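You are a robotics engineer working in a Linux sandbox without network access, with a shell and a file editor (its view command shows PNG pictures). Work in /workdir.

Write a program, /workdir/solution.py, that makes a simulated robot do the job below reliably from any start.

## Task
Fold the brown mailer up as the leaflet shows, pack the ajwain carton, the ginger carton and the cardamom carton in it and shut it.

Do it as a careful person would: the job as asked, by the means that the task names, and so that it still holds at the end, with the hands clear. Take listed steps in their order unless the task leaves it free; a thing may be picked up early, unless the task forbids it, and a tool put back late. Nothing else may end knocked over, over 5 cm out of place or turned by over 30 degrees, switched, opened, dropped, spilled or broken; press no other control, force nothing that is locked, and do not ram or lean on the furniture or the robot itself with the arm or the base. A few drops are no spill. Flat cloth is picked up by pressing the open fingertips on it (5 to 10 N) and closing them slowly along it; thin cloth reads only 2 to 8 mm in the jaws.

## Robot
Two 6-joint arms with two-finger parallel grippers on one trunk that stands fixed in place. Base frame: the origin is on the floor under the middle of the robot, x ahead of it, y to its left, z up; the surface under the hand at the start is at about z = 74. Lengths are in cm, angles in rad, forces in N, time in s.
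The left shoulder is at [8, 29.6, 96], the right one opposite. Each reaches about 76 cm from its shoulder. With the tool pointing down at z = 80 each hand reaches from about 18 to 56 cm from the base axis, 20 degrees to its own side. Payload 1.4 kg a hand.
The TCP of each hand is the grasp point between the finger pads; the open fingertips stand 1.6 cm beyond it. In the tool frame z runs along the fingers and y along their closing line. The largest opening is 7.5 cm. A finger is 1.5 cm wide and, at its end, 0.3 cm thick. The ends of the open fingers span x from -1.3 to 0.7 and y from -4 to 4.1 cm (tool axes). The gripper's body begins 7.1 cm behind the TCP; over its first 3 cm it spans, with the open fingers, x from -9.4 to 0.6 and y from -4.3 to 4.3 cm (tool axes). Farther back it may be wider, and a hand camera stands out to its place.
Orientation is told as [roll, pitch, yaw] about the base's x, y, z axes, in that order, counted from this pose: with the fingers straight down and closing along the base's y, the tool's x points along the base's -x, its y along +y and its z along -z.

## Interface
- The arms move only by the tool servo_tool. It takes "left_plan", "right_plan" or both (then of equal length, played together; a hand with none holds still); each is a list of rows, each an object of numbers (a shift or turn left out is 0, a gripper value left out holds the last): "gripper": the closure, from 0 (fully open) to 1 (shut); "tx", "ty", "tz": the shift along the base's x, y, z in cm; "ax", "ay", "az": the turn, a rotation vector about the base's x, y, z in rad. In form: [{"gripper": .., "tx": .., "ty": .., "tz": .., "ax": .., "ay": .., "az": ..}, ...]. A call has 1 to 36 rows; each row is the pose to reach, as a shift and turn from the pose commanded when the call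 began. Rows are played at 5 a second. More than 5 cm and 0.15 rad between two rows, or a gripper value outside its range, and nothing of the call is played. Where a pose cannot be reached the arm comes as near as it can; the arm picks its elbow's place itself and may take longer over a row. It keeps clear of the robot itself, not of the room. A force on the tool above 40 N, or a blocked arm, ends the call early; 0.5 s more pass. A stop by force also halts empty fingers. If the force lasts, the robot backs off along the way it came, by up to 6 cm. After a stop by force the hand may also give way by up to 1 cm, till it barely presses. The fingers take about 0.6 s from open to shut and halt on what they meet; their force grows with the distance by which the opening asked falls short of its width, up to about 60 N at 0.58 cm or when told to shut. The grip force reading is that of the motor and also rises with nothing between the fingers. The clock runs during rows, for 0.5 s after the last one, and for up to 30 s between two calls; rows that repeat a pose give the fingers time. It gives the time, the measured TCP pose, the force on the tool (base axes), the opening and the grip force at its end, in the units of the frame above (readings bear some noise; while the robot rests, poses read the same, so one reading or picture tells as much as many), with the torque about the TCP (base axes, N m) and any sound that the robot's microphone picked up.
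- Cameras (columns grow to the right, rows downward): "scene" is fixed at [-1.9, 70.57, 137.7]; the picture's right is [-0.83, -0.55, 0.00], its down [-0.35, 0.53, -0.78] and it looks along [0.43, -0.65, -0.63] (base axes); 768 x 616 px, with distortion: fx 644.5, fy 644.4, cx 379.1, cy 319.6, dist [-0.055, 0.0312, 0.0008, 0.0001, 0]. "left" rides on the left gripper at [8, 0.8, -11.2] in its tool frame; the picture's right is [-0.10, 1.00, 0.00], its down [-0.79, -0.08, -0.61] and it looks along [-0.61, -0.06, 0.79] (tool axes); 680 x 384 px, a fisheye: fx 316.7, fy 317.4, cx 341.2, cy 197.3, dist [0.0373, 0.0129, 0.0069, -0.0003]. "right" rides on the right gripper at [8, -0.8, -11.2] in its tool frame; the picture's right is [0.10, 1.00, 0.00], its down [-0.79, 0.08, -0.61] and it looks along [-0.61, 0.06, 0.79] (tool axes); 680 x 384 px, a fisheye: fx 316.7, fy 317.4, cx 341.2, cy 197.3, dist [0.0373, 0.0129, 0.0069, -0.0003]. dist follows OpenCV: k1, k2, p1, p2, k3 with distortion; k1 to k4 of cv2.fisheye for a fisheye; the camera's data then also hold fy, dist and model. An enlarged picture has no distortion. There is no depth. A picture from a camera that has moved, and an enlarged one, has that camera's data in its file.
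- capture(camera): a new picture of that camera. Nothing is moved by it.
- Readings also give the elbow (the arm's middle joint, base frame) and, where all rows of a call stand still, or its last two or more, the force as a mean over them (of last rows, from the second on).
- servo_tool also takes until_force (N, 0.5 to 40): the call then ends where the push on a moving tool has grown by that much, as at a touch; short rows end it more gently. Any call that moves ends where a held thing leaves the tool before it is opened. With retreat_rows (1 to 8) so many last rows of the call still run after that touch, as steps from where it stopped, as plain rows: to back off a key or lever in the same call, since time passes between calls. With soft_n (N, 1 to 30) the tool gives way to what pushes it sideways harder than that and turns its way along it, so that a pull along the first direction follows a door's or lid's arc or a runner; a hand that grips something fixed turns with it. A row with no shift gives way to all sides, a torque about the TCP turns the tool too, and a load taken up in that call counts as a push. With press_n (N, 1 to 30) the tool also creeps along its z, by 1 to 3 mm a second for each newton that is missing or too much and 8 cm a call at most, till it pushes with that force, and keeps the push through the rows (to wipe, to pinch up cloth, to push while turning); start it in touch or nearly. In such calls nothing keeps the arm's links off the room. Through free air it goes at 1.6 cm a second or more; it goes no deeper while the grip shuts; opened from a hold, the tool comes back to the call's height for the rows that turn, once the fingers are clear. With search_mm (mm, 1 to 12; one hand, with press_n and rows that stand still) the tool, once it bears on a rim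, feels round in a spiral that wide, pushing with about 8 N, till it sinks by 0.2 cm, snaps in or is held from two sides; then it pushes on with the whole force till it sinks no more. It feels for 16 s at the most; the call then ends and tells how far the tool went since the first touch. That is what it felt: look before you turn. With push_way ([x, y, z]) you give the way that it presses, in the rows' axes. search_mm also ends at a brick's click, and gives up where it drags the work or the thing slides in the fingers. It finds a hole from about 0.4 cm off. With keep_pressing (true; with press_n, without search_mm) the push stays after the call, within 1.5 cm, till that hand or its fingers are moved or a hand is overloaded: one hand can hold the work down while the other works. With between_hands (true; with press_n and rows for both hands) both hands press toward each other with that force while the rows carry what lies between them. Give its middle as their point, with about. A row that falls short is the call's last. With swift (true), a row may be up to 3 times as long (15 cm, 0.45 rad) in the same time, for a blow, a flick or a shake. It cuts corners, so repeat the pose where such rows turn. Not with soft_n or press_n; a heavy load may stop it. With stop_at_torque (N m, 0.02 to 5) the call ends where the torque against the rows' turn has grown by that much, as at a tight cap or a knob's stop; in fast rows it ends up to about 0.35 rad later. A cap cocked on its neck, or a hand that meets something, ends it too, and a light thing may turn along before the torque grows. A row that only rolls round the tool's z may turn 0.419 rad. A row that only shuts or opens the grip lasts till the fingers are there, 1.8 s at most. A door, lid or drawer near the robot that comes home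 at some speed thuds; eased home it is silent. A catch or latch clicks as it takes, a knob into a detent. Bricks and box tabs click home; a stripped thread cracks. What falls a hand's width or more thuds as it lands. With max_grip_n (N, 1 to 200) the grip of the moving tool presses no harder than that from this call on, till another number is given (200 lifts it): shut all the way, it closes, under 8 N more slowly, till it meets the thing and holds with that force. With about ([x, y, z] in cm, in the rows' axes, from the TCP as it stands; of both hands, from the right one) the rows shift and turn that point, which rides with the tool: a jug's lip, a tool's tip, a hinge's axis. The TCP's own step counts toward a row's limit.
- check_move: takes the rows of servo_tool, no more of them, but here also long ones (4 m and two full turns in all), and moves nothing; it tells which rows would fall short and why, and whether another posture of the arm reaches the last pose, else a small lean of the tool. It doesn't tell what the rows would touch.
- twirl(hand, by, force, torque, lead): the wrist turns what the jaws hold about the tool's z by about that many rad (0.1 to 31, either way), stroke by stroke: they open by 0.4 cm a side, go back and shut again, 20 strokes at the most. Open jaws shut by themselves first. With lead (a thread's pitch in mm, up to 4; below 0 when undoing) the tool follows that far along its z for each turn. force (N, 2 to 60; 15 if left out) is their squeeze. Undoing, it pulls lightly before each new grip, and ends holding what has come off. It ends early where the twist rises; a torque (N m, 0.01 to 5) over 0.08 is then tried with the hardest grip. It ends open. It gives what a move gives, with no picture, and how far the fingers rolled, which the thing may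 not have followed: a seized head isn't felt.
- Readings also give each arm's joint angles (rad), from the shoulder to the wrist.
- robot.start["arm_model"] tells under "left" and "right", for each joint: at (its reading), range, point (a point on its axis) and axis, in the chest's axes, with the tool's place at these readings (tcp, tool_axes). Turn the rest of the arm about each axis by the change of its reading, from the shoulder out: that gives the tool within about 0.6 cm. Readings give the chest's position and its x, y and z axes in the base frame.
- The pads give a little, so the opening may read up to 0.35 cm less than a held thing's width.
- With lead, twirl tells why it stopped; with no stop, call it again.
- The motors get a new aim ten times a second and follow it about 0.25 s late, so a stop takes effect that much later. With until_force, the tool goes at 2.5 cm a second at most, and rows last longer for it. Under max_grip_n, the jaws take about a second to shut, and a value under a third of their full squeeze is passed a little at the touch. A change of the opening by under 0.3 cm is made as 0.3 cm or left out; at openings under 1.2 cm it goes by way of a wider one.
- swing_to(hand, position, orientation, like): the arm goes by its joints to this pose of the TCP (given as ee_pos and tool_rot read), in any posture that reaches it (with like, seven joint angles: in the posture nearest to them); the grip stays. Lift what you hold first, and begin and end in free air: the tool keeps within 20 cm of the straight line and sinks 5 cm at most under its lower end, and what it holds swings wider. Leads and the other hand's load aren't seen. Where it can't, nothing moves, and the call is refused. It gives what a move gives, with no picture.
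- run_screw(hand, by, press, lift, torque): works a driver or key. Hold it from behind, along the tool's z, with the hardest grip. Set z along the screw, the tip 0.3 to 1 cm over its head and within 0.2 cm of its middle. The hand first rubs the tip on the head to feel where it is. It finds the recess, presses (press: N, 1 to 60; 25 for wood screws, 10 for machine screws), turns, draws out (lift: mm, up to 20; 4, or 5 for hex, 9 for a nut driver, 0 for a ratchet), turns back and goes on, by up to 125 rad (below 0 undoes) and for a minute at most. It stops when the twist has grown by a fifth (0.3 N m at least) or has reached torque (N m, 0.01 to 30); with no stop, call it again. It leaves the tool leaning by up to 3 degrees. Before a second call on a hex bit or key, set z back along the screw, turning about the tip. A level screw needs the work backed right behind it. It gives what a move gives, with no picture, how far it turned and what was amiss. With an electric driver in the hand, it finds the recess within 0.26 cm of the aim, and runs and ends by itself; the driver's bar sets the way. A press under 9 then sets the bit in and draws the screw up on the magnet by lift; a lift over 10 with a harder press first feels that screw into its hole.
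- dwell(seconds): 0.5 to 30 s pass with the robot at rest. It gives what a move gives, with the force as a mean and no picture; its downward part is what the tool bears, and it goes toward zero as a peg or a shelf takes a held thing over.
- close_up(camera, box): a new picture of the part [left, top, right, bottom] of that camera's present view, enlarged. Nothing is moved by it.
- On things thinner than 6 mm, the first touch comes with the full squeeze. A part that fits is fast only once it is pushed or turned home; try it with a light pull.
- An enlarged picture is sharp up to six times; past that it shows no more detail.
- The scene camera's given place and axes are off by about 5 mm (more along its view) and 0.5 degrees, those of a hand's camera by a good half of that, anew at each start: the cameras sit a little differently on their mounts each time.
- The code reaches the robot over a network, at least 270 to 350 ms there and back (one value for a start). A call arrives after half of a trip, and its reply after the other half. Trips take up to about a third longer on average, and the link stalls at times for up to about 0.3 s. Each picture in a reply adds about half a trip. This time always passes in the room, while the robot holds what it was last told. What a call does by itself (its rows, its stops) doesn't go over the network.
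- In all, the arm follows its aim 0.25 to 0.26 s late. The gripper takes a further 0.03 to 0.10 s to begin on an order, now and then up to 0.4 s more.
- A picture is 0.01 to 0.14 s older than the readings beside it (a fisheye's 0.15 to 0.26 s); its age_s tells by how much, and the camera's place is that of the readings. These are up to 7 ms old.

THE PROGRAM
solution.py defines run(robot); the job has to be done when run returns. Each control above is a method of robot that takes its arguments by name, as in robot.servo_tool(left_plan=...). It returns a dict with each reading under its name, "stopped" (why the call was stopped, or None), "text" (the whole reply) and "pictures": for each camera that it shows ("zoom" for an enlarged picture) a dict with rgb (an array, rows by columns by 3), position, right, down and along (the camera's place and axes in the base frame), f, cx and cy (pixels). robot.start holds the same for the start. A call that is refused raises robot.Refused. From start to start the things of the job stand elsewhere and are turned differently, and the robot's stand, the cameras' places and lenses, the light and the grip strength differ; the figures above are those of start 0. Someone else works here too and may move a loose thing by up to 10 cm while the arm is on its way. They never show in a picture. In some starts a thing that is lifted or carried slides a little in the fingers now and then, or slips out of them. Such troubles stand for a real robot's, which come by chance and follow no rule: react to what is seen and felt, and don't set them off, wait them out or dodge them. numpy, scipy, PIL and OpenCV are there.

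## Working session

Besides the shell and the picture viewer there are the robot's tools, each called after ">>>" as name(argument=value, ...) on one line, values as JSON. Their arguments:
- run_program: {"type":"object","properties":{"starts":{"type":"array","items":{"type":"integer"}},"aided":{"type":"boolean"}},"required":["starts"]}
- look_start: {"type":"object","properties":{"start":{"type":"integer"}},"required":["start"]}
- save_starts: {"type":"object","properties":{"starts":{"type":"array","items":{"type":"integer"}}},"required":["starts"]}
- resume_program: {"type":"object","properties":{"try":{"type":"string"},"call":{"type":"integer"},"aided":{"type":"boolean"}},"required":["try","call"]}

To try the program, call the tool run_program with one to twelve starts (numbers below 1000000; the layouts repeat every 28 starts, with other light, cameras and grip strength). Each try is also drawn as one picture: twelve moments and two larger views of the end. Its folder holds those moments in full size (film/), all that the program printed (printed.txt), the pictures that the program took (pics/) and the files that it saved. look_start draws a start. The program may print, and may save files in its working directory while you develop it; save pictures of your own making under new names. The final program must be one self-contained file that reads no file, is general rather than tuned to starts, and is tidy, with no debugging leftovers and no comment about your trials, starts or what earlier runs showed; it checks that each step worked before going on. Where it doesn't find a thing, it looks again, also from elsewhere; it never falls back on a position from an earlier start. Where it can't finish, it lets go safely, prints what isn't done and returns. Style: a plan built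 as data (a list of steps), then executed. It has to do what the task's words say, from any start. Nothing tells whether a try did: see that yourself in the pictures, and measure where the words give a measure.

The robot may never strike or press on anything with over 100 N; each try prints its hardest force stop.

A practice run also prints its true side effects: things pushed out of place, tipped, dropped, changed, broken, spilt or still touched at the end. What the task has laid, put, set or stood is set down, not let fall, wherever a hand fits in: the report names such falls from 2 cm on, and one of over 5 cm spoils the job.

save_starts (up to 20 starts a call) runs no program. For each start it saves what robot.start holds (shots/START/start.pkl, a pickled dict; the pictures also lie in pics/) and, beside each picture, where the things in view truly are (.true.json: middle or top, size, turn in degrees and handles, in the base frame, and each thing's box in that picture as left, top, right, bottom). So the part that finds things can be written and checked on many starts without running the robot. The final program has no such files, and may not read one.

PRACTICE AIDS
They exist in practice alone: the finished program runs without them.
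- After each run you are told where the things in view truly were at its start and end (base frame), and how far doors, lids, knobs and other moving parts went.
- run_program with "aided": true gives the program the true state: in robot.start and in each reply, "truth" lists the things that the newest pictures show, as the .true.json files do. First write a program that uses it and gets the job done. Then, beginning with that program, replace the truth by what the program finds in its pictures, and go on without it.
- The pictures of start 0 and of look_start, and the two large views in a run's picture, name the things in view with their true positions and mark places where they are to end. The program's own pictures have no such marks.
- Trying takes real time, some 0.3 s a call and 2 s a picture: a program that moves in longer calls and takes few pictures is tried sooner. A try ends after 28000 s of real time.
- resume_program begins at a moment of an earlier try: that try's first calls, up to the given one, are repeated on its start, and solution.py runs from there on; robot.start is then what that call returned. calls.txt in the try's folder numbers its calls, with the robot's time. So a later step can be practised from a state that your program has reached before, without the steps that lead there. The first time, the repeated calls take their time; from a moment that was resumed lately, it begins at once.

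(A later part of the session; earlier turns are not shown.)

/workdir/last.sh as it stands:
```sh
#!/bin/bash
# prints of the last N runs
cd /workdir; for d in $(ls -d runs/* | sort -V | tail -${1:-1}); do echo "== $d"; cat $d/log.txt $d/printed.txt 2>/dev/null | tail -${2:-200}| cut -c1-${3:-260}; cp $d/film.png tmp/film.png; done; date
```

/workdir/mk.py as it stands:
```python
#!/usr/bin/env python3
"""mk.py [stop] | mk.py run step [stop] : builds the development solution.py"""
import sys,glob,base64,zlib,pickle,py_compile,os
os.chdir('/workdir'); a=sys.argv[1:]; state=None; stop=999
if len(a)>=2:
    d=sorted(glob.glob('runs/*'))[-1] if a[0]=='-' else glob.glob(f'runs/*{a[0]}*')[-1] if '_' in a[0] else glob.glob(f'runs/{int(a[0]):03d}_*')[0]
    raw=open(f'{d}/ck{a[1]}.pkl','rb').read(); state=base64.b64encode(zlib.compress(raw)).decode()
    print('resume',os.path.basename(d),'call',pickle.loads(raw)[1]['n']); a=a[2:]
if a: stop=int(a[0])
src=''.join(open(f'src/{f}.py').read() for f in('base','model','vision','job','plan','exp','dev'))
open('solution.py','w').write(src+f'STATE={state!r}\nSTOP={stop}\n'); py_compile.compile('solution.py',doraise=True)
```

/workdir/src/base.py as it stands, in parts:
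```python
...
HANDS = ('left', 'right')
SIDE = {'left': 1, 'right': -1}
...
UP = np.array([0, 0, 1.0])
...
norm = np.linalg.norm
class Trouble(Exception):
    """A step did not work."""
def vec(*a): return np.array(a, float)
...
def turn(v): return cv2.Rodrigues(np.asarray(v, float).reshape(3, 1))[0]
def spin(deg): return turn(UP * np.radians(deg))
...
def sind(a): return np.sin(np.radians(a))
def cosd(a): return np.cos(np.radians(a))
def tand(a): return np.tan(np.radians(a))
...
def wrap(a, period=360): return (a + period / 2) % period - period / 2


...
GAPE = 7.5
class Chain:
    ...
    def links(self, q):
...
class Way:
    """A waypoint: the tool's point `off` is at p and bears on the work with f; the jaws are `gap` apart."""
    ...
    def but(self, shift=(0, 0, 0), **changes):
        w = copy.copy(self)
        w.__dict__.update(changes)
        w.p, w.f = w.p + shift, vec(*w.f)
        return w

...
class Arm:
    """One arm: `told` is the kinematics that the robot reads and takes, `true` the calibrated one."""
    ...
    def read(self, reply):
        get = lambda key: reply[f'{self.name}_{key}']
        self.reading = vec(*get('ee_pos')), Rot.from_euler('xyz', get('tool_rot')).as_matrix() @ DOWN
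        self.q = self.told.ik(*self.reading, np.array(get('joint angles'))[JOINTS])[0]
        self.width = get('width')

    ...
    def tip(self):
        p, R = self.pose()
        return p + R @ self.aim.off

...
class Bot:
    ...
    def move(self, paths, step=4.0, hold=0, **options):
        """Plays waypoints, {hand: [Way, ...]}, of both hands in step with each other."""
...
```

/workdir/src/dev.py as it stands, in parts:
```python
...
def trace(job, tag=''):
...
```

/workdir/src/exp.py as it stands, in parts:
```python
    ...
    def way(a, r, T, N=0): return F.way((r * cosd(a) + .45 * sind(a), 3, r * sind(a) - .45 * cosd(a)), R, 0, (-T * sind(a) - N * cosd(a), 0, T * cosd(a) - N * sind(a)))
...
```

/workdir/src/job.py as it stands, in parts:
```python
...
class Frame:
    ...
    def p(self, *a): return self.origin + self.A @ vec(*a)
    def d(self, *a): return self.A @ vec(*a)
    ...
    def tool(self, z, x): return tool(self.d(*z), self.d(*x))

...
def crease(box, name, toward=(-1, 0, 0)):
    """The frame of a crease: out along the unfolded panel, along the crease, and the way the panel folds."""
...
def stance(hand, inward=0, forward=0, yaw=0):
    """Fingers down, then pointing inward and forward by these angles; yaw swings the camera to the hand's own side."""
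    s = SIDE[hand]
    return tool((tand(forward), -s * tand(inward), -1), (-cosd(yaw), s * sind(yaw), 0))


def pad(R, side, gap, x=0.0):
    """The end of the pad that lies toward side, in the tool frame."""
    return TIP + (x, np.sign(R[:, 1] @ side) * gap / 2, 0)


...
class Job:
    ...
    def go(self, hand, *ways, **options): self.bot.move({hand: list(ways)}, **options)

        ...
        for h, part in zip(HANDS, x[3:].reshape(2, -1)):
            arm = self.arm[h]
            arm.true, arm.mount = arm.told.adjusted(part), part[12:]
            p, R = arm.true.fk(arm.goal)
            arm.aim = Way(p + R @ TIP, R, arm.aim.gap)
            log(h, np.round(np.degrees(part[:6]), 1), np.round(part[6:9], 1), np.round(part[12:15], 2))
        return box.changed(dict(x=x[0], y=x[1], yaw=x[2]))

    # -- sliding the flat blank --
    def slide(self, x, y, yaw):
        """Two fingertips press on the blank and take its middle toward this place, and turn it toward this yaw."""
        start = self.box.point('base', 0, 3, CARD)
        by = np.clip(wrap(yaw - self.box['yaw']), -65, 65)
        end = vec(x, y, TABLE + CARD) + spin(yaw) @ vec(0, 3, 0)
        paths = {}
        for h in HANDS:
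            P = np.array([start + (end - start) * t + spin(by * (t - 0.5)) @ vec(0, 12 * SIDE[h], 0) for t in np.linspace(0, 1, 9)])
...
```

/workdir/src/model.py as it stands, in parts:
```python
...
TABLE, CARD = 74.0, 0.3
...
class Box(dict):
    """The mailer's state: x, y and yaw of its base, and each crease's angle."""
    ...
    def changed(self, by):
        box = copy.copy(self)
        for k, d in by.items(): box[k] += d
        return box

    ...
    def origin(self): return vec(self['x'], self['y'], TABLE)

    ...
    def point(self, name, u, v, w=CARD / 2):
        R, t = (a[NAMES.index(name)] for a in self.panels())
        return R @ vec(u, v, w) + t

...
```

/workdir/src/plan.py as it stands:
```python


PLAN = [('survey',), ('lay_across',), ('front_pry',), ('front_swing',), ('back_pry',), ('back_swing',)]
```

```bash
cd /workdir && cat > tmp/r.py <<'E'
import pickle
for f in('base','model','vision','job'): exec(open(f'src/{f}.py').read())
np.set_printoptions(precision=2,suppress=True,linewidth=170)
st=pickle.load(open('shots/23/start.pkl','rb')); A={h:Arm(h,st) for h in HANDS}
def ik(h,w):
    a=A[h]; seed = vec(np.arctan2(w.p[1] - 30 * a.side, w.p[0] - 6), 0.5, 1.4, 1.0, 1.57, 0)
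    q,m=a.true.ik(w.tcp,w.R,seed,80); return q,round(m,2), a.true.links(q)[2][3]
E
cat > tmp/r1.py <<'E'
exec(open('tmp/r.py').read())
print(A['left'].true.limits.T)
for yaw in (-20,-35):
  for x0,y0 in ((41,-4),(41,-8)):
    box=Box(x0,y0,yaw)
    for name,h in(('front','right'),('tuck','left')):
        F=crease(box,name)
        for a in(0,30,36,42):
            R=F.tool((sind(a-2.3),0,-cosd(a-2.3)),(0,1,0)); print(yaw,y0,name,a,*ik(h,F.way((0,3,0),R,7,off=pad(R,F.d(-1,0,0),7))))
E
python3 tmp/r1.py
```

```text
[[-2.58 -1.54  0.03 -1.54  0.03 -2.06]
 [ 3.02  2.06  3.05  1.54  3.11  2.06]]
-20 -4 front 0 [0.46 0.65 1.92 0.54 1.54 0.81] 0.0 [ 38.56 -13.8   99.63]
-20 -4 front 30 [0.61 1.01 1.26 1.28 1.84 1.02] 0.01 [44.43 -2.99 98.73]
-20 -4 front 36 [0.64 1.13 1.08 1.45 1.88 1.07] 0.0 [45.55 -0.83 97.73]
-20 -4 front 42 [0.66 1.27 0.84 1.54 1.92 1.12] 3.6 [46.68  1.32 96.62]
-20 -4 tuck 0 [ 0.17  0.98  1.29  0.88  1.53 -0.18] 0.0 [51.8  22.02 99.62]
-20 -4 tuck 30 [0.38 0.96 1.34 0.86 2.05 0.04] 0.0 [48.57 12.96 99.31]
-20 -4 tuck 36 [0.42 0.98 1.32 0.88 2.16 0.09] 0.01 [48.15 11.15 98.64]
-20 -4 tuck 42 [0.46 1.02 1.29 0.92 2.26 0.14] 0.0 [47.84  9.35 97.78]
-20 -8 front 0 [0.36 0.61 2.   0.51 1.54 0.71] 0.0 [ 38.57 -17.77  99.63]
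-20 -8 front 30 [0.53 0.93 1.43 1.17 1.87 0.94] 0.0 [44.43 -7.26 98.78]
-20 -8 front 36 [0.56 1.02 1.28 1.32 1.92 1.  ] 0.01 [45.58 -5.12 97.82]
-20 -8 front 42 [0.59 1.13 1.11 1.49 1.96 1.05] 0.0 [46.69 -3.05 96.57]
-20 -8 tuck 0 [ 0.26  1.01  1.23  0.91  1.53 -0.09] 0.01 [51.77 18.02 99.62]
-20 -8 tuck 30 [0.46 1.04 1.19 0.97 2.05 0.12] 0.0 [48.85  8.82 99.3 ]
-20 -8 tuck 36 [0.5  1.07 1.15 1.02 2.15 0.18] 0.0 [48.48  6.94 98.62]
-20 -8 tuck 42 [0.53 1.12 1.09 1.08 2.25 0.24] 0.01 [48.19  5.08 97.72]
-35 -4 front 0 [0.52 0.6  2.01 0.5  1.55 1.13] 0.0 [ 36.08 -12.92  99.62]
-35 -4 front 30 [0.61 1.02 1.26 1.32 1.73 1.26] 0.0 [44.51 -3.04 98.56]
-35 -4 front 36 [0.62 1.14 1.05 1.51 1.75 1.29] 0.0 [46.08 -1.12 97.53]
-35 -4 front 42 [0.64 1.31 0.75 1.54 1.77 1.32] 6.82 [47.77  0.88 96.73]
-35 -4 tuck 0 [ 0.22  1.5   0.24  1.42  1.53 -0.39] 0.02 [58.21 18.33 99.62]
-35 -4 tuck 30 [ 0.4   1.13  1.01  0.89  2.04 -0.24] 0.0 [51.85 10.81 99.27]
-35 -4 tuck 36 [ 0.43  1.12  1.06  0.85  2.15 -0.21] 0.0 [50.77  9.36 98.6 ]
-35 -4 tuck 42 [ 0.47  1.12  1.09  0.81  2.26 -0.19] 0.0 [49.78  7.96 97.75]
-35 -8 front 0 [0.41 0.56 2.09 0.46 1.55 1.02] 0.0 [ 36.08 -16.89  99.62]
-35 -8 front 30 [0.53 0.93 1.42 1.23 1.76 1.19] 0.0 [44.58 -7.3  98.6 ]
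-35 -8 front 36 [0.55 1.04 1.25 1.4  1.79 1.22] 0.0 [46.17 -5.41 97.58]
-35 -8 front 42 [0.57 1.16 1.06 1.54 1.82 1.26] 1.15 [47.69 -3.58 96.31]
-35 -8 tuck 0 [ 0.29  1.42  0.4   1.32  1.53 -0.32] 0.88 [57.08 14.66 99.62]
-35 -8 tuck 30 [ 0.47  1.24  0.78  1.05  2.05 -0.16] 0.0 [52.12  6.74 99.29]
-35 -8 tuck 36 [ 0.5   1.24  0.81  1.02  2.16 -0.13] 0.0 [51.09  5.25 98.63]
-35 -8 tuck 42 [ 0.54  1.25  0.83  1.    2.26 -0.1 ] 0.0 [50.16  3.8  97.79]
```

```bash
cd /workdir && echo "" > src/exp.py && python3 - <<'E'
s=open('src/job.py').read()
a=s.index("    # -- sliding the flat blank --")
s=s[:a]+'''    # -- sliding the blank --
    def drag(self, goal, spots, posture):
        """Two fingertips press on the card at their spots, and take the box to the goal."""
        by = {k: goal[k] - self.box[k] for k in ('x', 'y', 'yaw')}
        stages = [self.box.changed({k: d * t for k, d in by.items()}) for t in np.linspace(0, 1, 9)]
        paths = {}
        for h, spot in spots.items():
            P = np.array([b.point('base', *spot, CARD + 0.1) for b in stages])
            heading = np.gradient(P, axis=0)
            pull = 5.5 * heading / (norm(heading, axis=1)[:, None] + 0.02) - 10 * UP
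            paths[h] = [Way(p, posture(h, p, b), 0, f) for p, b, f in zip(P, stages, pull)]
        self.bot.move({h: [p[0].but(UP * z, f=(0, 0, 0)) for z in (10, 2)] for h, p in paths.items()})
        self.bot.move({h: [p[0].but(f=(0, 0, 0)), p[0].but(f=-10 * UP)] + p for h, p in paths.items()}, step=1.5, hold=2)
        trace(self, 'slid')
        self.bot.move({h: [p[-1].but(UP * z, f=(0, 0, -f), p=self.arm[h].tip()) for z, f in ((0, 6), (0.5, 0), (10, 0))]
                       for h, p in paths.items()})
        self.box = goal

    def place(self, x, y, yaw):
        """Slides the flat blank to this pose, with a hand on either side of its middle."""
        for _ in range(5):
            by = np.clip(1.1 * wrap(yaw - self.box['yaw']), -68, 68)
            if norm(self.box.origin[:2] - (x, y)) < 1.5 and abs(by) < 6: return
            goal = self.box.changed(dict(yaw=by))
            goal = goal.changed(dict(zip('xy', vec(x, y, 0) + spin(yaw) @ vec(0, 3, 0) - goal.point('base', 0, 3))))
            spots = {h: (0, 3) + (spin(-self.box['yaw'] - by / 2) @ vec(0, 12 * SIDE[h], 0))[:2] for h in HANDS}
            self.drag(goal, spots, lambda h, p, b: stance(h, 12, np.interp(p[0], (44, 60), (0, 26)), 55))
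            self.look()
        raise Trouble('the blank does not slide to its place')

    def lay_across(self):
        side = 1 if cosd(self.box['yaw']) < 0 else -1
        self.place(41, 7 * side, -90 - 70 * side)

    def hands(self):
        """The hand on the front wall's side, and the hand on the lid's."""
        return HANDS if cosd(self.box['yaw']) < 0 else HANDS[::-1]

    def turn_to_face(self):
        """Turns the box till its front wall faces the robot."""
        far, near = self.hands()
        s = SIDE[far]
        goal = self.box.changed(dict(x=40 - self.box['x'], y=-self.box['y'], yaw=1.06 * wrap(-90 - self.box['yaw'])))
        self.go(far, Way(self.box.point('base', -20 * s, -14, 12), stance(far, 0, 15, 90), 0))
        self.drag(goal, {far: (-18 * s, -3), near: (8 * s, 0)},
                  lambda h, p, b: stance(far, 0, np.interp(p[0], (44, 60), (0, 26)), 90) if h == far
                  else tool(-UP + 0.2 * s * spin(b['yaw'])[:, 0] * -1, s * spin(b['yaw'])[:, 0]))
        self.look()

    # -- folding --
    def hold(self, hand, p, R, via=()):
        """Shut fingers press the base down at p."""
        way = Way(p + UP * 0.25, R, 0)
        self.go(hand, *via, way.but(UP * 10), way.but(UP * 2))
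        self.go(hand, way, way.but(f=-22 * UP), step=1.0)

    def unhold(self, hand, height=10):
        free = self.arm[hand].aim.but(f=(0, 0, 0))
        self.go(hand, free, free.but(UP * 1.5), free.but(UP * height))

    def prise(self, hand, F, length, along, angle=36):
        """Starts a flat flap: one finger presses at its crease, the other squeezes its edge, and the hand rolls it up."""
        arm = self.arm[hand]
        slant = lambda a: F.tool((sind(a - 2.3), 0, -cosd(a - 2.3)), (0, 1, 0))

        def way(a, span, z=0, press=0, gap=GAPE):
            r, off = length - span, pad(slant(0), F.d(-1, 0, 0), span)
            return F.way((r * cosd(a), along, CARD / 2 + r * sind(a) + z), slant(a), gap, (0, 0, -press), off)
        span = GAPE - 1.3
        self.go(hand, way(0, span, 10), way(0, span, 1.5), hold=1)
        self.go(hand, way(0, span), way(0, span, 0, 20), step=1.0)
        self.go(hand, way(0, span, 0, 20, 5), hold=5, max_grip_n=14)
        trace(self, f'pinched {arm.width}')
        span = arm.width
        self.go(hand, *[way(a, span, 0, 20, 5) for a in np.linspace(0, angle, 9)], hold=10)
        trace(self, 'prised')
        self.go(hand, *[way(a, span, 0, 20, 5) for a in (angle - 10, angle - 18)])
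        self.go(hand, way(angle - 18, span, 0, 20), hold=2, max_grip_n=200)
        self.go(hand, way(angle - 18, span), way(angle - 18, span, 1.5).but(F.d(0.8, 0, 0)), way(0, span, 10))

    def arc(self, F, along, knots, R, gap=0):
        """Waypoints for a fingertip behind a panel. Each knot: the panel's angle, the radius, the push on its face,
        and the push toward its crease."""
        ways = []
        for one, two in zip(knots, knots[1:]):
            for a, r, face, inward in np.linspace(one, two, 2 + int(abs(two[0] - one[0]) / 8))[bool(ways):]:
                Q = turn(vec(0, -np.radians(a), 0))
                ways.append(F.way(Q @ vec(r, along, -0.3), R(a), gap, Q @ vec(-inward, 0, face)))
        return ways

    def slip_under(self, hand, F, length, along, R):
        """Shut fingers slide along the table, under the raised edge of a flap."""
        way = lambda r, z, f=(0, 0, 0): F.way((length + r, along, z), R, 0, f)
        self.go(hand, way(3, 9), way(1.6, 1.2))
        self.go(hand, way(1.3, 0.15, (0, 0, -2)), way(-1, 0.15, (-3, 0, -1)), step=0.7)
        trace(self, 'under')

    def sweep(self, hand, ways, parts=1, **options):
        for part in np.array_split(np.array(ways), parts):
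            self.go(hand, *part, step=1.5, **options)
            if parts > 1: trace(self)

    def wait(self, seconds): self.bot.reply = self.bot.robot.dwell(seconds=seconds)

    def start_front(self):
        hand, holder = self.hands()
        F = crease(self.box, 'front')
        self.hold(holder, F.p(-10.5, 3, 0), F.tool((tand(48), 0, -1), (0, 1, 0)))
        self.prise(hand, F, 7.25, 4)
        self.unhold(holder)

    def start_tuck(self):
        holder, hand = self.hands()
        F = crease(self.box, 'tuck')
        self.go(hand, F.way((0, 3, 10), F.tool((0, 0, -1), (0, 1, 0)), GAPE))
        B = crease(self.box, 'back')
        self.hold(holder, B.p(-6.5, -2, 0), B.tool((tand(54), 0, -1), (0, 1, 0)))
        self.prise(hand, F, 6.59, 2)

    def raise_back(self):
        holder, hand = self.hands()
        F = crease(self.box, 'back')
        R = F.tool((-1, -0.25, -0.7), (0, 1, 0))
        self.slip_under(hand, F, 24.85, 2, R)
        self.sweep(hand, self.arc(F, 2, [(1.5, 23.7, 0, 2), (8, 23.2, 0.7, 1.5), (38, 22, 1.2, 1), (75, 11, 2, 1.5), (134, 9, 2.4, 0)], lambda a: R), 6)
        self.wait(15)
        trace(self, 'held')
        self.sweep(hand, self.arc(F, 2, [(134, 9, 2.4, 0), (100, 9, 0.5, 0), (62, 10, 0, 0)], lambda a: R))
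        self.go(hand, F.way((14, 4, 9), R))
        self.unhold(holder, 4)

    def raise_front(self):
        hand, holder = self.hands()
        F = crease(self.box, 'front')
        R, upright = F.tool((-1, -0.15, -0.7), (0, 1, 0)), F.tool((0.05, 0, -1), (0, 1, 0))
        self.go(hand, F.way((10, 3, 8), R))
        self.hold(holder, F.p(-7.7, -3, 0), upright, [F.way(p, upright) for p in ((-25, 17, 20), (-6, 17, 20), (-6.5, 4, 13))])
        trace(self, 'holds')
        self.slip_under(hand, F, 7.25, 3, R)
        self.sweep(hand, self.arc(F, 3, [(6, 6.2, 1, 3), (25, 6.1, 4.5, 3), (50, 6, 3.5, 0), (133, 6, 3.5, 0)], lambda a: R), 4)
        self.wait(15)
        trace(self, 'held')
        self.sweep(hand, self.arc(F, 3, [(133, 6, 3.5, 0), (100, 6, 0.5, 0), (55, 6, 0, 0)], lambda a: R))
        self.go(hand, F.way((9, 3, 9), R))
        self.unhold(holder)
        self.look()
'''
open('src/job.py','w').write(s)
open('src/plan.py','w').write("""

PLAN = [('survey',), ('lay_across',), ('start_front',), ('start_tuck',), ('raise_back',), ('raise_front',), ('turn_to_face',)]
""")
E
./mk.py 24 1
```

```text
resume 024_start23 call 31
```

>>> resume_program(try="024_start23", call=31, aided=true)

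```text
start 23: the program ran to its end; ended at 110 s after 24 calls; force stops 0; side effects: mailer is still touched; picture: runs/040_start23/film.png
truly, at the start (base frame, cm): brown mailer middle [43.7, -6.1, 74.1], turned -81.0 degrees; ajwain carton middle [53.4, 18.2, 74.8], turned 136.0 degrees; brown mailer inside top [44.1, -6.0, 74.3], turned -81.0 degrees; ginger carton middle [44.7, 37.7, 74.8], turned 56.0 degrees; cardamom carton middle [42.5, -41.9, 74.8], turned -119.0 degrees; brown mailer left front ear middle [32.7, 4.3, 74.1], turned to -0.0 degrees (shut 90.0, open 0.0); brown mailer left inner wall middle [40.3, 15.1, 74.1], turned to 0.0 degrees (shut 90.0, open 0.0); brown mailer left wall top middle [40.9, 11.2, 74.1], turned to 0.0 degrees (shut 90.0, open 0.0); brown mailer left outer wall middle [41.6, 7.3, 74.1], turned to -0.0 degrees (shut 90.0, open 0.0); brown mailer front wall middle [34.6, -7.6, 74.1], turned to 0.0 degrees (shut 90.0, open 0.0); brown mailer right front ear middle [36.6, -19.4, 74.1], turned to -0.0 degrees (shut 90.0, open 0.0); brown mailer right outer wall middle [45.9, -19.4, 74.1], turned to -0.0 degrees (shut 90.0, open 0.0); brown mailer left back ear middle [50.8, 7.3, 74.1], turned to 0.0 degrees (shut 90.0, open 0.0); brown mailer right wall top middle [46.6, -23.3, 74.1], turned to 0.0 degrees (shut 90.0, open 0.0); brown mailer right inner wall middle [47.2, -27.2, 74.1], turned to 0.0 degrees (shut 90.0, open 0.0); brown mailer back wall middle [52.9, -4.6, 74.1], turned to -0.0 degrees (shut 90.0, open 0.0)
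truly, at the end (base frame, cm): brown mailer middle [41.4, -6.6, 74.1], turned -24.0 degrees; ajwain carton middle [44.7, 26.3, 74.8], turned 60.0 degrees; brown mailer inside top [41.6, -6.2, 74.3], turned -24.0 degrees; ginger carton middle [44.7, 37.7, 74.8], turned 56.0 degrees; cardamom carton middle [42.5, -41.9, 74.8], turned -119.0 degrees; brown mailer front wall middle [37.6, -15.0, 74.9], turned to 11.6 degrees (shut 90.0, open 0.0); brown mailer tuck flap middle [52.6, 18.1, 75.0], turned to 14.6 degrees (shut 90.0, open 0.0); brown mailer back wall middle [45.3, 1.9, 74.2], turned to 0.0 degrees (shut 90.0, open 0.0); brown mailer right outer wall middle [53.7, -12.1, 74.1], turned to -0.0 degrees (shut 90.0, open 0.0); brown mailer right front ear middle [48.7, -19.8, 74.9], turned to 0.0 degrees (shut 90.0, open 0.0); brown mailer lid middle [49.0, 10.2, 74.2], turned to -0.0 degrees (shut 90.0, open 0.0); brown mailer right back ear middle [56.1, -3.2, 74.2], turned to 0.1 degrees (shut 90.0, open 0.0); brown mailer left outer wall middle [29.1, -1.0, 74.2], turned to 0.0 degrees (shut 90.0, open 0.0); brown mailer left front ear middle [26.7, -9.9, 74.9], turned to 0.0 degrees (shut 90.0, open 0.0); brown mailer right wall top middle [57.4, -13.8, 74.2], turned to 0.1 degrees (shut 90.0, open 0.0); brown mailer left lid wing middle [38.6, 14.9, 74.2], turned to 0.1 degrees (shut 90.0, open 0.0)
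truly, parts that move: brown mailer left front ear turns from 90 (shut) to 0 (open) degrees: -0 at the start, -0 to -0 on the way, 0 at the end; brown mailer left inner wall turns from 90 (shut) to 0 (open) degrees: 0 at the start, 0 to 0 on the way, 0 at the end; brown mailer left wall top turns from 90 (shut) to 0 (open) degrees: 0 at the start, 0 to 0 on the way, -0 at the end; brown mailer left outer wall turns from 90 (shut) to 0 (open) degrees: -0 at the start, -0 to -0 on the way, 0 at the end; brown mailer front wall turns from 90 (shut) to 0 (open) degrees: 0 at the start, 0 to 35.6 on the way, 11.6 at the end; brown mailer right front ear turns from 90 (shut) to 0 (open) degrees: -0 at the start, -0 to -0 on the way, 0 at the end; brown mailer right outer wall turns from 90 (shut) to 0 (open) degrees: -0 at the start, -0 to -0 on the way, -0 at the end; brown mailer left back ear turns from 90 (shut) to 0 (open) degrees: 0 at the start, 0 to 0 on the way, 0 at the end
```

```bash
cd /workdir && ./last.sh 1 80
```

```text
== runs/040_start23
[1] lay_across  call 31 t=48
  slid M0.1,-2.3 y57 |l -13.0,-5.6,0.4 e0.1,0.2,0.0 P1,-6,-9 |r 7.9,5.4,0.6 e-0.9,1.4,0.2 P-2,3,-9
  look {'x': 41.0, 'y': -6.6, 'yaw': -23.7}
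  end M0.0,0.0 y0 |l -9.8,9.4,10.1 e0.0,0.2,-0.3 P-0,-0,0 |r 10.7,-2.4,10.2 e0.0,-0.1,-0.4 P-0,0,1
[2] start_front  call 34 t=59
  pinched 6.77 |l -3.0,4.9,0.5 e0.0,0.0,0.1 P-0,-0,-23 |r -4.0,-6.4,0.3 e0,0.3,0 P0,-1,-20 w6.77
  prised F=36 |r -4.4,-6.1,0.8 e-0.4,-0.1,0.2 P0,-0,-21 w6.73
  end F=12 |l -3.1,4.8,10.2 e-0.1,-0.1,-0.2 P-1,0,-1 |r -4.0,-6.1,10.3 e0.0,0,0 P-0,0,-0
[3] start_tuck  call 44 t=86
  pinched 6.9 |l -2.0,24.3,0.2 e0,0.0,-0.1 P0,0,-20 w6.9 |r 1.8,-0.9,0.4 e-0.2,0,0.0 P-0,-0,-23
  prised Tk=36 |l -2.0,23.9,0.3 e0.0,0.2,0.1 P0,-0,-20 w6.34
  end Tk=15 |l -1.8,23.7,10.2 e0.2,0.1,-0.1 P-0,-0,-0 |r 1.7,-0.9,0.5 e-0.3,0,0.1 P-0,-0,-23
[4] raise_back  call 54 t=110
FAIL Trouble('the left hand cannot reach [52. 23. 84.]')
  fail
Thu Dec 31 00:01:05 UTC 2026
```

```bash
cd /workdir; wc -l src/*.py; cat src/base.py
```

```text
  207 src/base.py
   84 src/dev.py
    1 src/exp.py
  264 src/job.py
   97 src/model.py
    3 src/plan.py
  144 src/vision.py
  800 total
import copy

import cv2
import numpy as np
from scipy.optimize import least_squares
from scipy.spatial.transform import Rotation as Rot

# ---- Small geometry (cm, N; angles in degrees where a name ends in d or the plan gives them) ----
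HANDS = ('left', 'right')
SIDE = {'left': 1, 'right': -1}
OTHER = {'left': 'right', 'right': 'left'}
UP = np.array([0, 0, 1.0])
DOWN = np.diag([-1.0, 1.0, -1.0])
norm = np.linalg.norm


class Trouble(Exception):
    """A step did not work."""


def vec(*a): return np.array(a, float)
def unit(v): return np.asarray(v, float) / norm(v)
def turn(v): return cv2.Rodrigues(np.asarray(v, float).reshape(3, 1))[0]
def spin(deg): return turn(UP * np.radians(deg))
def rotvec(R): return Rot.from_matrix(R).as_rotvec()
def sind(a): return np.sin(np.radians(a))
def cosd(a): return np.cos(np.radians(a))
def tand(a): return np.tan(np.radians(a))
def atand(y, x): return np.degrees(np.arctan2(y, x))
def wrap(a, period=360): return (a + period / 2) % period - period / 2


def tool(z, x):
    """The tool's axes: fingers along z, camera side toward x."""
    z = unit(z)
    x = unit(np.asarray(x, float) - z * (z @ x))
    return np.column_stack([x, np.cross(z, x), z])


# ---- The arms ----
JOINTS = [0, 1, 3, 4, 5, 6]
STIFF = vec(80, 80, 80, 12, 11, 11) * 100        # N cm / rad
RUB = vec(3, 9, 7, 5, 5, 4) / 1000               # lag of each joint from friction, rad
SAG = vec(0, 3, -3, 0, 0, 0) / 1000
FLEX = 0.08                                      # give of the links, as a share of the motors' give
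TIP = vec(-0.2, 0, 1.6)                          # end of the shut fingers in the tool frame
GAPE = 7.5


class Chain:
    def __init__(self, model, chest):
        self.zero = np.array(model['at'])[JOINTS]
        self.limits = np.array(model['range'])[JOINTS]
        self.points = np.array(model['point'])[JOINTS] + chest
        self.axes = np.array([unit(model['axis'][j]) for j in JOINTS])
        self.tcp = np.array(model['tcp']) + chest
        self.R = Rot.from_matrix(np.array(model['tool_axes']).T).as_matrix()

    def adjusted(self, x):
        """This arm with joint offsets x[:6], and its foot shifted by x[6:9] and turned by x[9:12]."""
        c, B, foot = copy.copy(self), turn(x[9:12]), self.points[0]
        c.zero, c.axes, c.R = self.zero - x[:6], self.axes @ B.T, B @ self.R
        c.points, c.tcp = ((p - foot) @ B.T + foot + x[6:9] for p in (self.points, self.tcp))
        return c

    def links(self, q):
        R, t, points, axes = np.eye(3), np.zeros(3), [], []
        for p, a, d in zip(self.points, self.axes, q - self.zero):
            points.append(R @ p + t)
            axes.append(R @ a)
            Q = turn(a * d)
            R, t = R @ Q, t + R @ (p - Q @ p)
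        return R @ self.tcp + t, R @ self.R, np.array(points), np.array(axes)

    def fk(self, q): return self.links(q)[:2]

    def jac(self, q, off=np.zeros(3)):
        p, R, points, axes = self.links(q)
        return p, R, np.vstack([np.cross(axes, p + R @ off - points).T, axes.T])

    def ik(self, p, R, q, rounds=40):
        weight = vec(1, 1, 1, 20, 20, 20)
        for _ in range(rounds):
            a, B, J = self.jac(q)
            e, J = np.r_[p - a, rotvec(R @ B.T)] * weight, J * weight[:, None]
            if e @ e < 1e-4: break
            dq = np.linalg.solve(J.T @ J + np.eye(6), J.T @ e)
            q = np.clip(q + dq * min(1, 0.4 / (np.abs(dq).max() + 1e-9)), *self.limits.T)
        return q, norm(e)


class Way:
    """A waypoint: the tool's point `off` is at p and bears on the work with f; the jaws are `gap` apart."""
    def __init__(self, p, R, gap=None, f=(0, 0, 0), off=TIP):
        self.p, self.R, self.gap, self.f, self.off = vec(*p), R, gap, vec(*f), vec(*off)

    @property
    def tcp(self): return self.p - self.R @ self.off

    def but(self, shift=(0, 0, 0), **changes):
        w = copy.copy(self)
        w.__dict__.update(changes)
        w.p, w.f = w.p + shift, vec(*w.f)
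        return w

    def toward(self, o, t):
        p = self.tcp + self.R @ o.off
        return Way(p + (o.p - p) * t, turn(rotvec(o.R @ self.R.T) * t) @ self.R,
                   self.gap + (o.gap - self.gap) * t, self.f + (o.f - self.f) * t, o.off)


class Arm:
    """One arm: `told` is the kinematics that the robot reads and takes, `true` the calibrated one."""
    def __init__(self, name, start):
        self.name, self.side = name, SIDE[name]
        self.told = self.true = Chain(start['arm_model'][name], vec(*start['chest position']))
        self.mount = np.zeros(6)
        self.read(start)
        self.rebase(self.width)

    def read(self, reply):
        get = lambda key: reply[f'{self.name}_{key}']
        self.reading = vec(*get('ee_pos')), Rot.from_euler('xyz', get('tool_rot')).as_matrix() @ DOWN
        self.q = self.told.ik(*self.reading, np.array(get('joint angles'))[JOINTS])[0]
        self.width = get('width')

    def rebase(self, gap):
        """Takes the measured pose as the commanded one."""
        self.sent, self.goal, self.loaded, self.lag = self.reading, self.q, self.q, np.zeros(6)
        p, R = self.true.fk(self.q)
        self.aim = Way(p + R @ TIP, R, gap)

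    def pose(self): return self.true.fk(self.q - FLEX * (self.loaded - self.q))

    def tip(self):
        p, R = self.pose()
        return p + R @ self.aim.off

    def push(self):
        """The force of the tool on the work, from the give of the joints."""
        J, w = self.true.jac(self.q, self.aim.off)[2][:3], 1 / (STIFF * RUB)
        return np.linalg.lstsq(J.T * w[:, None], STIFF * (self.loaded - self.q) * w, rcond=None)[0]

    def reaches(self, w, margin=0.05):
        seed = vec(np.arctan2(w.p[1] - 30 * self.side, w.p[0] - 6), 0.5, 1.4, 1.0, 1.57, 0)
        seed[4] = self.told.limits[4].mean()
        q, miss = self.true.ik(w.tcp, w.R, np.clip(seed, *self.true.limits.T), 60)
        return miss < 0.05 and np.abs(q - self.true.limits.T).min() > margin

    def rows(self, ways):
        """For each waypoint the joints' aim: led by their give under the load, and by their friction."""
        goal, before, lag, out = self.goal, self.q, self.lag, []
        for w in ways:
            goal, miss = self.true.ik(w.tcp, w.R, goal)
            if miss > 1.0: raise Trouble(f'the {self.name} hand cannot reach {np.round(w.p)}')
            give = self.true.jac(goal, w.off)[2][:3].T @ w.f / STIFF
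            lag = np.clip(lag + 2 * (goal + FLEX * give - before), -RUB, RUB)
            before, loaded = goal + FLEX * give, goal + (1 + FLEX) * give
            out.append((self.told.fk(np.clip(loaded + lag + SAG, *self.told.limits.T)), w, goal, loaded, lag))
        return out


class Bot:
    def __init__(self, robot):
        self.robot, self.reply = robot, robot.start
        self.arm = {h: Arm(h, robot.start) for h in HANDS}

    def move(self, paths, step=4.0, hold=0, **options):
        """Plays waypoints, {hand: [Way, ...]}, of both hands in step with each other."""
        now, ways = {h: self.arm[h].aim for h in paths}, {h: [] for h in paths}
        for i in range(max(map(len, paths.values()))):
            nxt = {h: p[min(i, len(p) - 1)] for h, p in paths.items()}
            nxt = {h: w.but(gap=now[h].gap) if w.gap is None else w for h, w in nxt.items()}
            n = max(max(norm(w.tcp - now[h].tcp) / step + norm(w.f - now[h].f) / 4,
                        norm(rotvec(w.R @ now[h].R.T)) / 0.12, 1) for h, w in nxt.items())
            n = int(np.ceil(n - 1e-6))
            for h in paths: ways[h] += [now[h].toward(nxt[h], (j + 1) / n) for j in range(n)]
            now = nxt
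        rows = {h: self.arm[h].rows(w) for h, w in ways.items()}
        rows = {h: r + r[-1:] * hold for h, r in rows.items()}
        for i in range(0, max(map(len, rows.values())), 36):
            self.play({h: r[i:i + 36] for h, r in rows.items()}, options)

    def play(self, rows, options):
        plans = {}
        for h, part in rows.items():
            p0, R0 = self.arm[h].sent
            plans[h + '_plan'] = [
                dict(zip(('tx', 'ty', 'tz', 'ax', 'ay', 'az', 'gripper'),
                         map(float, (*(p - p0), *rotvec(R @ R0.T), np.clip(1 - w.gap / GAPE, 0, 1)))))
                for (p, R), w, *_ in part]
        try:
            self.reply = self.robot.servo_tool(**plans, **options)
        except self.robot.Refused as why:
            raise Trouble(f'a move was refused: {why}')
        for arm in self.arm.values(): arm.read(self.reply)
        for h, part in rows.items():
            arm = self.arm[h]
            arm.sent, arm.aim, arm.goal, arm.loaded, arm.lag = part[-1]
        short = self.reply['stopped'] or [f'{k}: {v}' for k, v in self.reply.items() if 'out of reach' in k]
        if short:
            for h in rows: self.arm[h].rebase(self.arm[h].aim.gap)
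            raise Trouble(f'a move ended early: {short}')

    def photo(self, camera):
        picture = self.robot.capture(camera=camera)['pictures'][camera]
        return View(picture, self.arm.get(camera))
```

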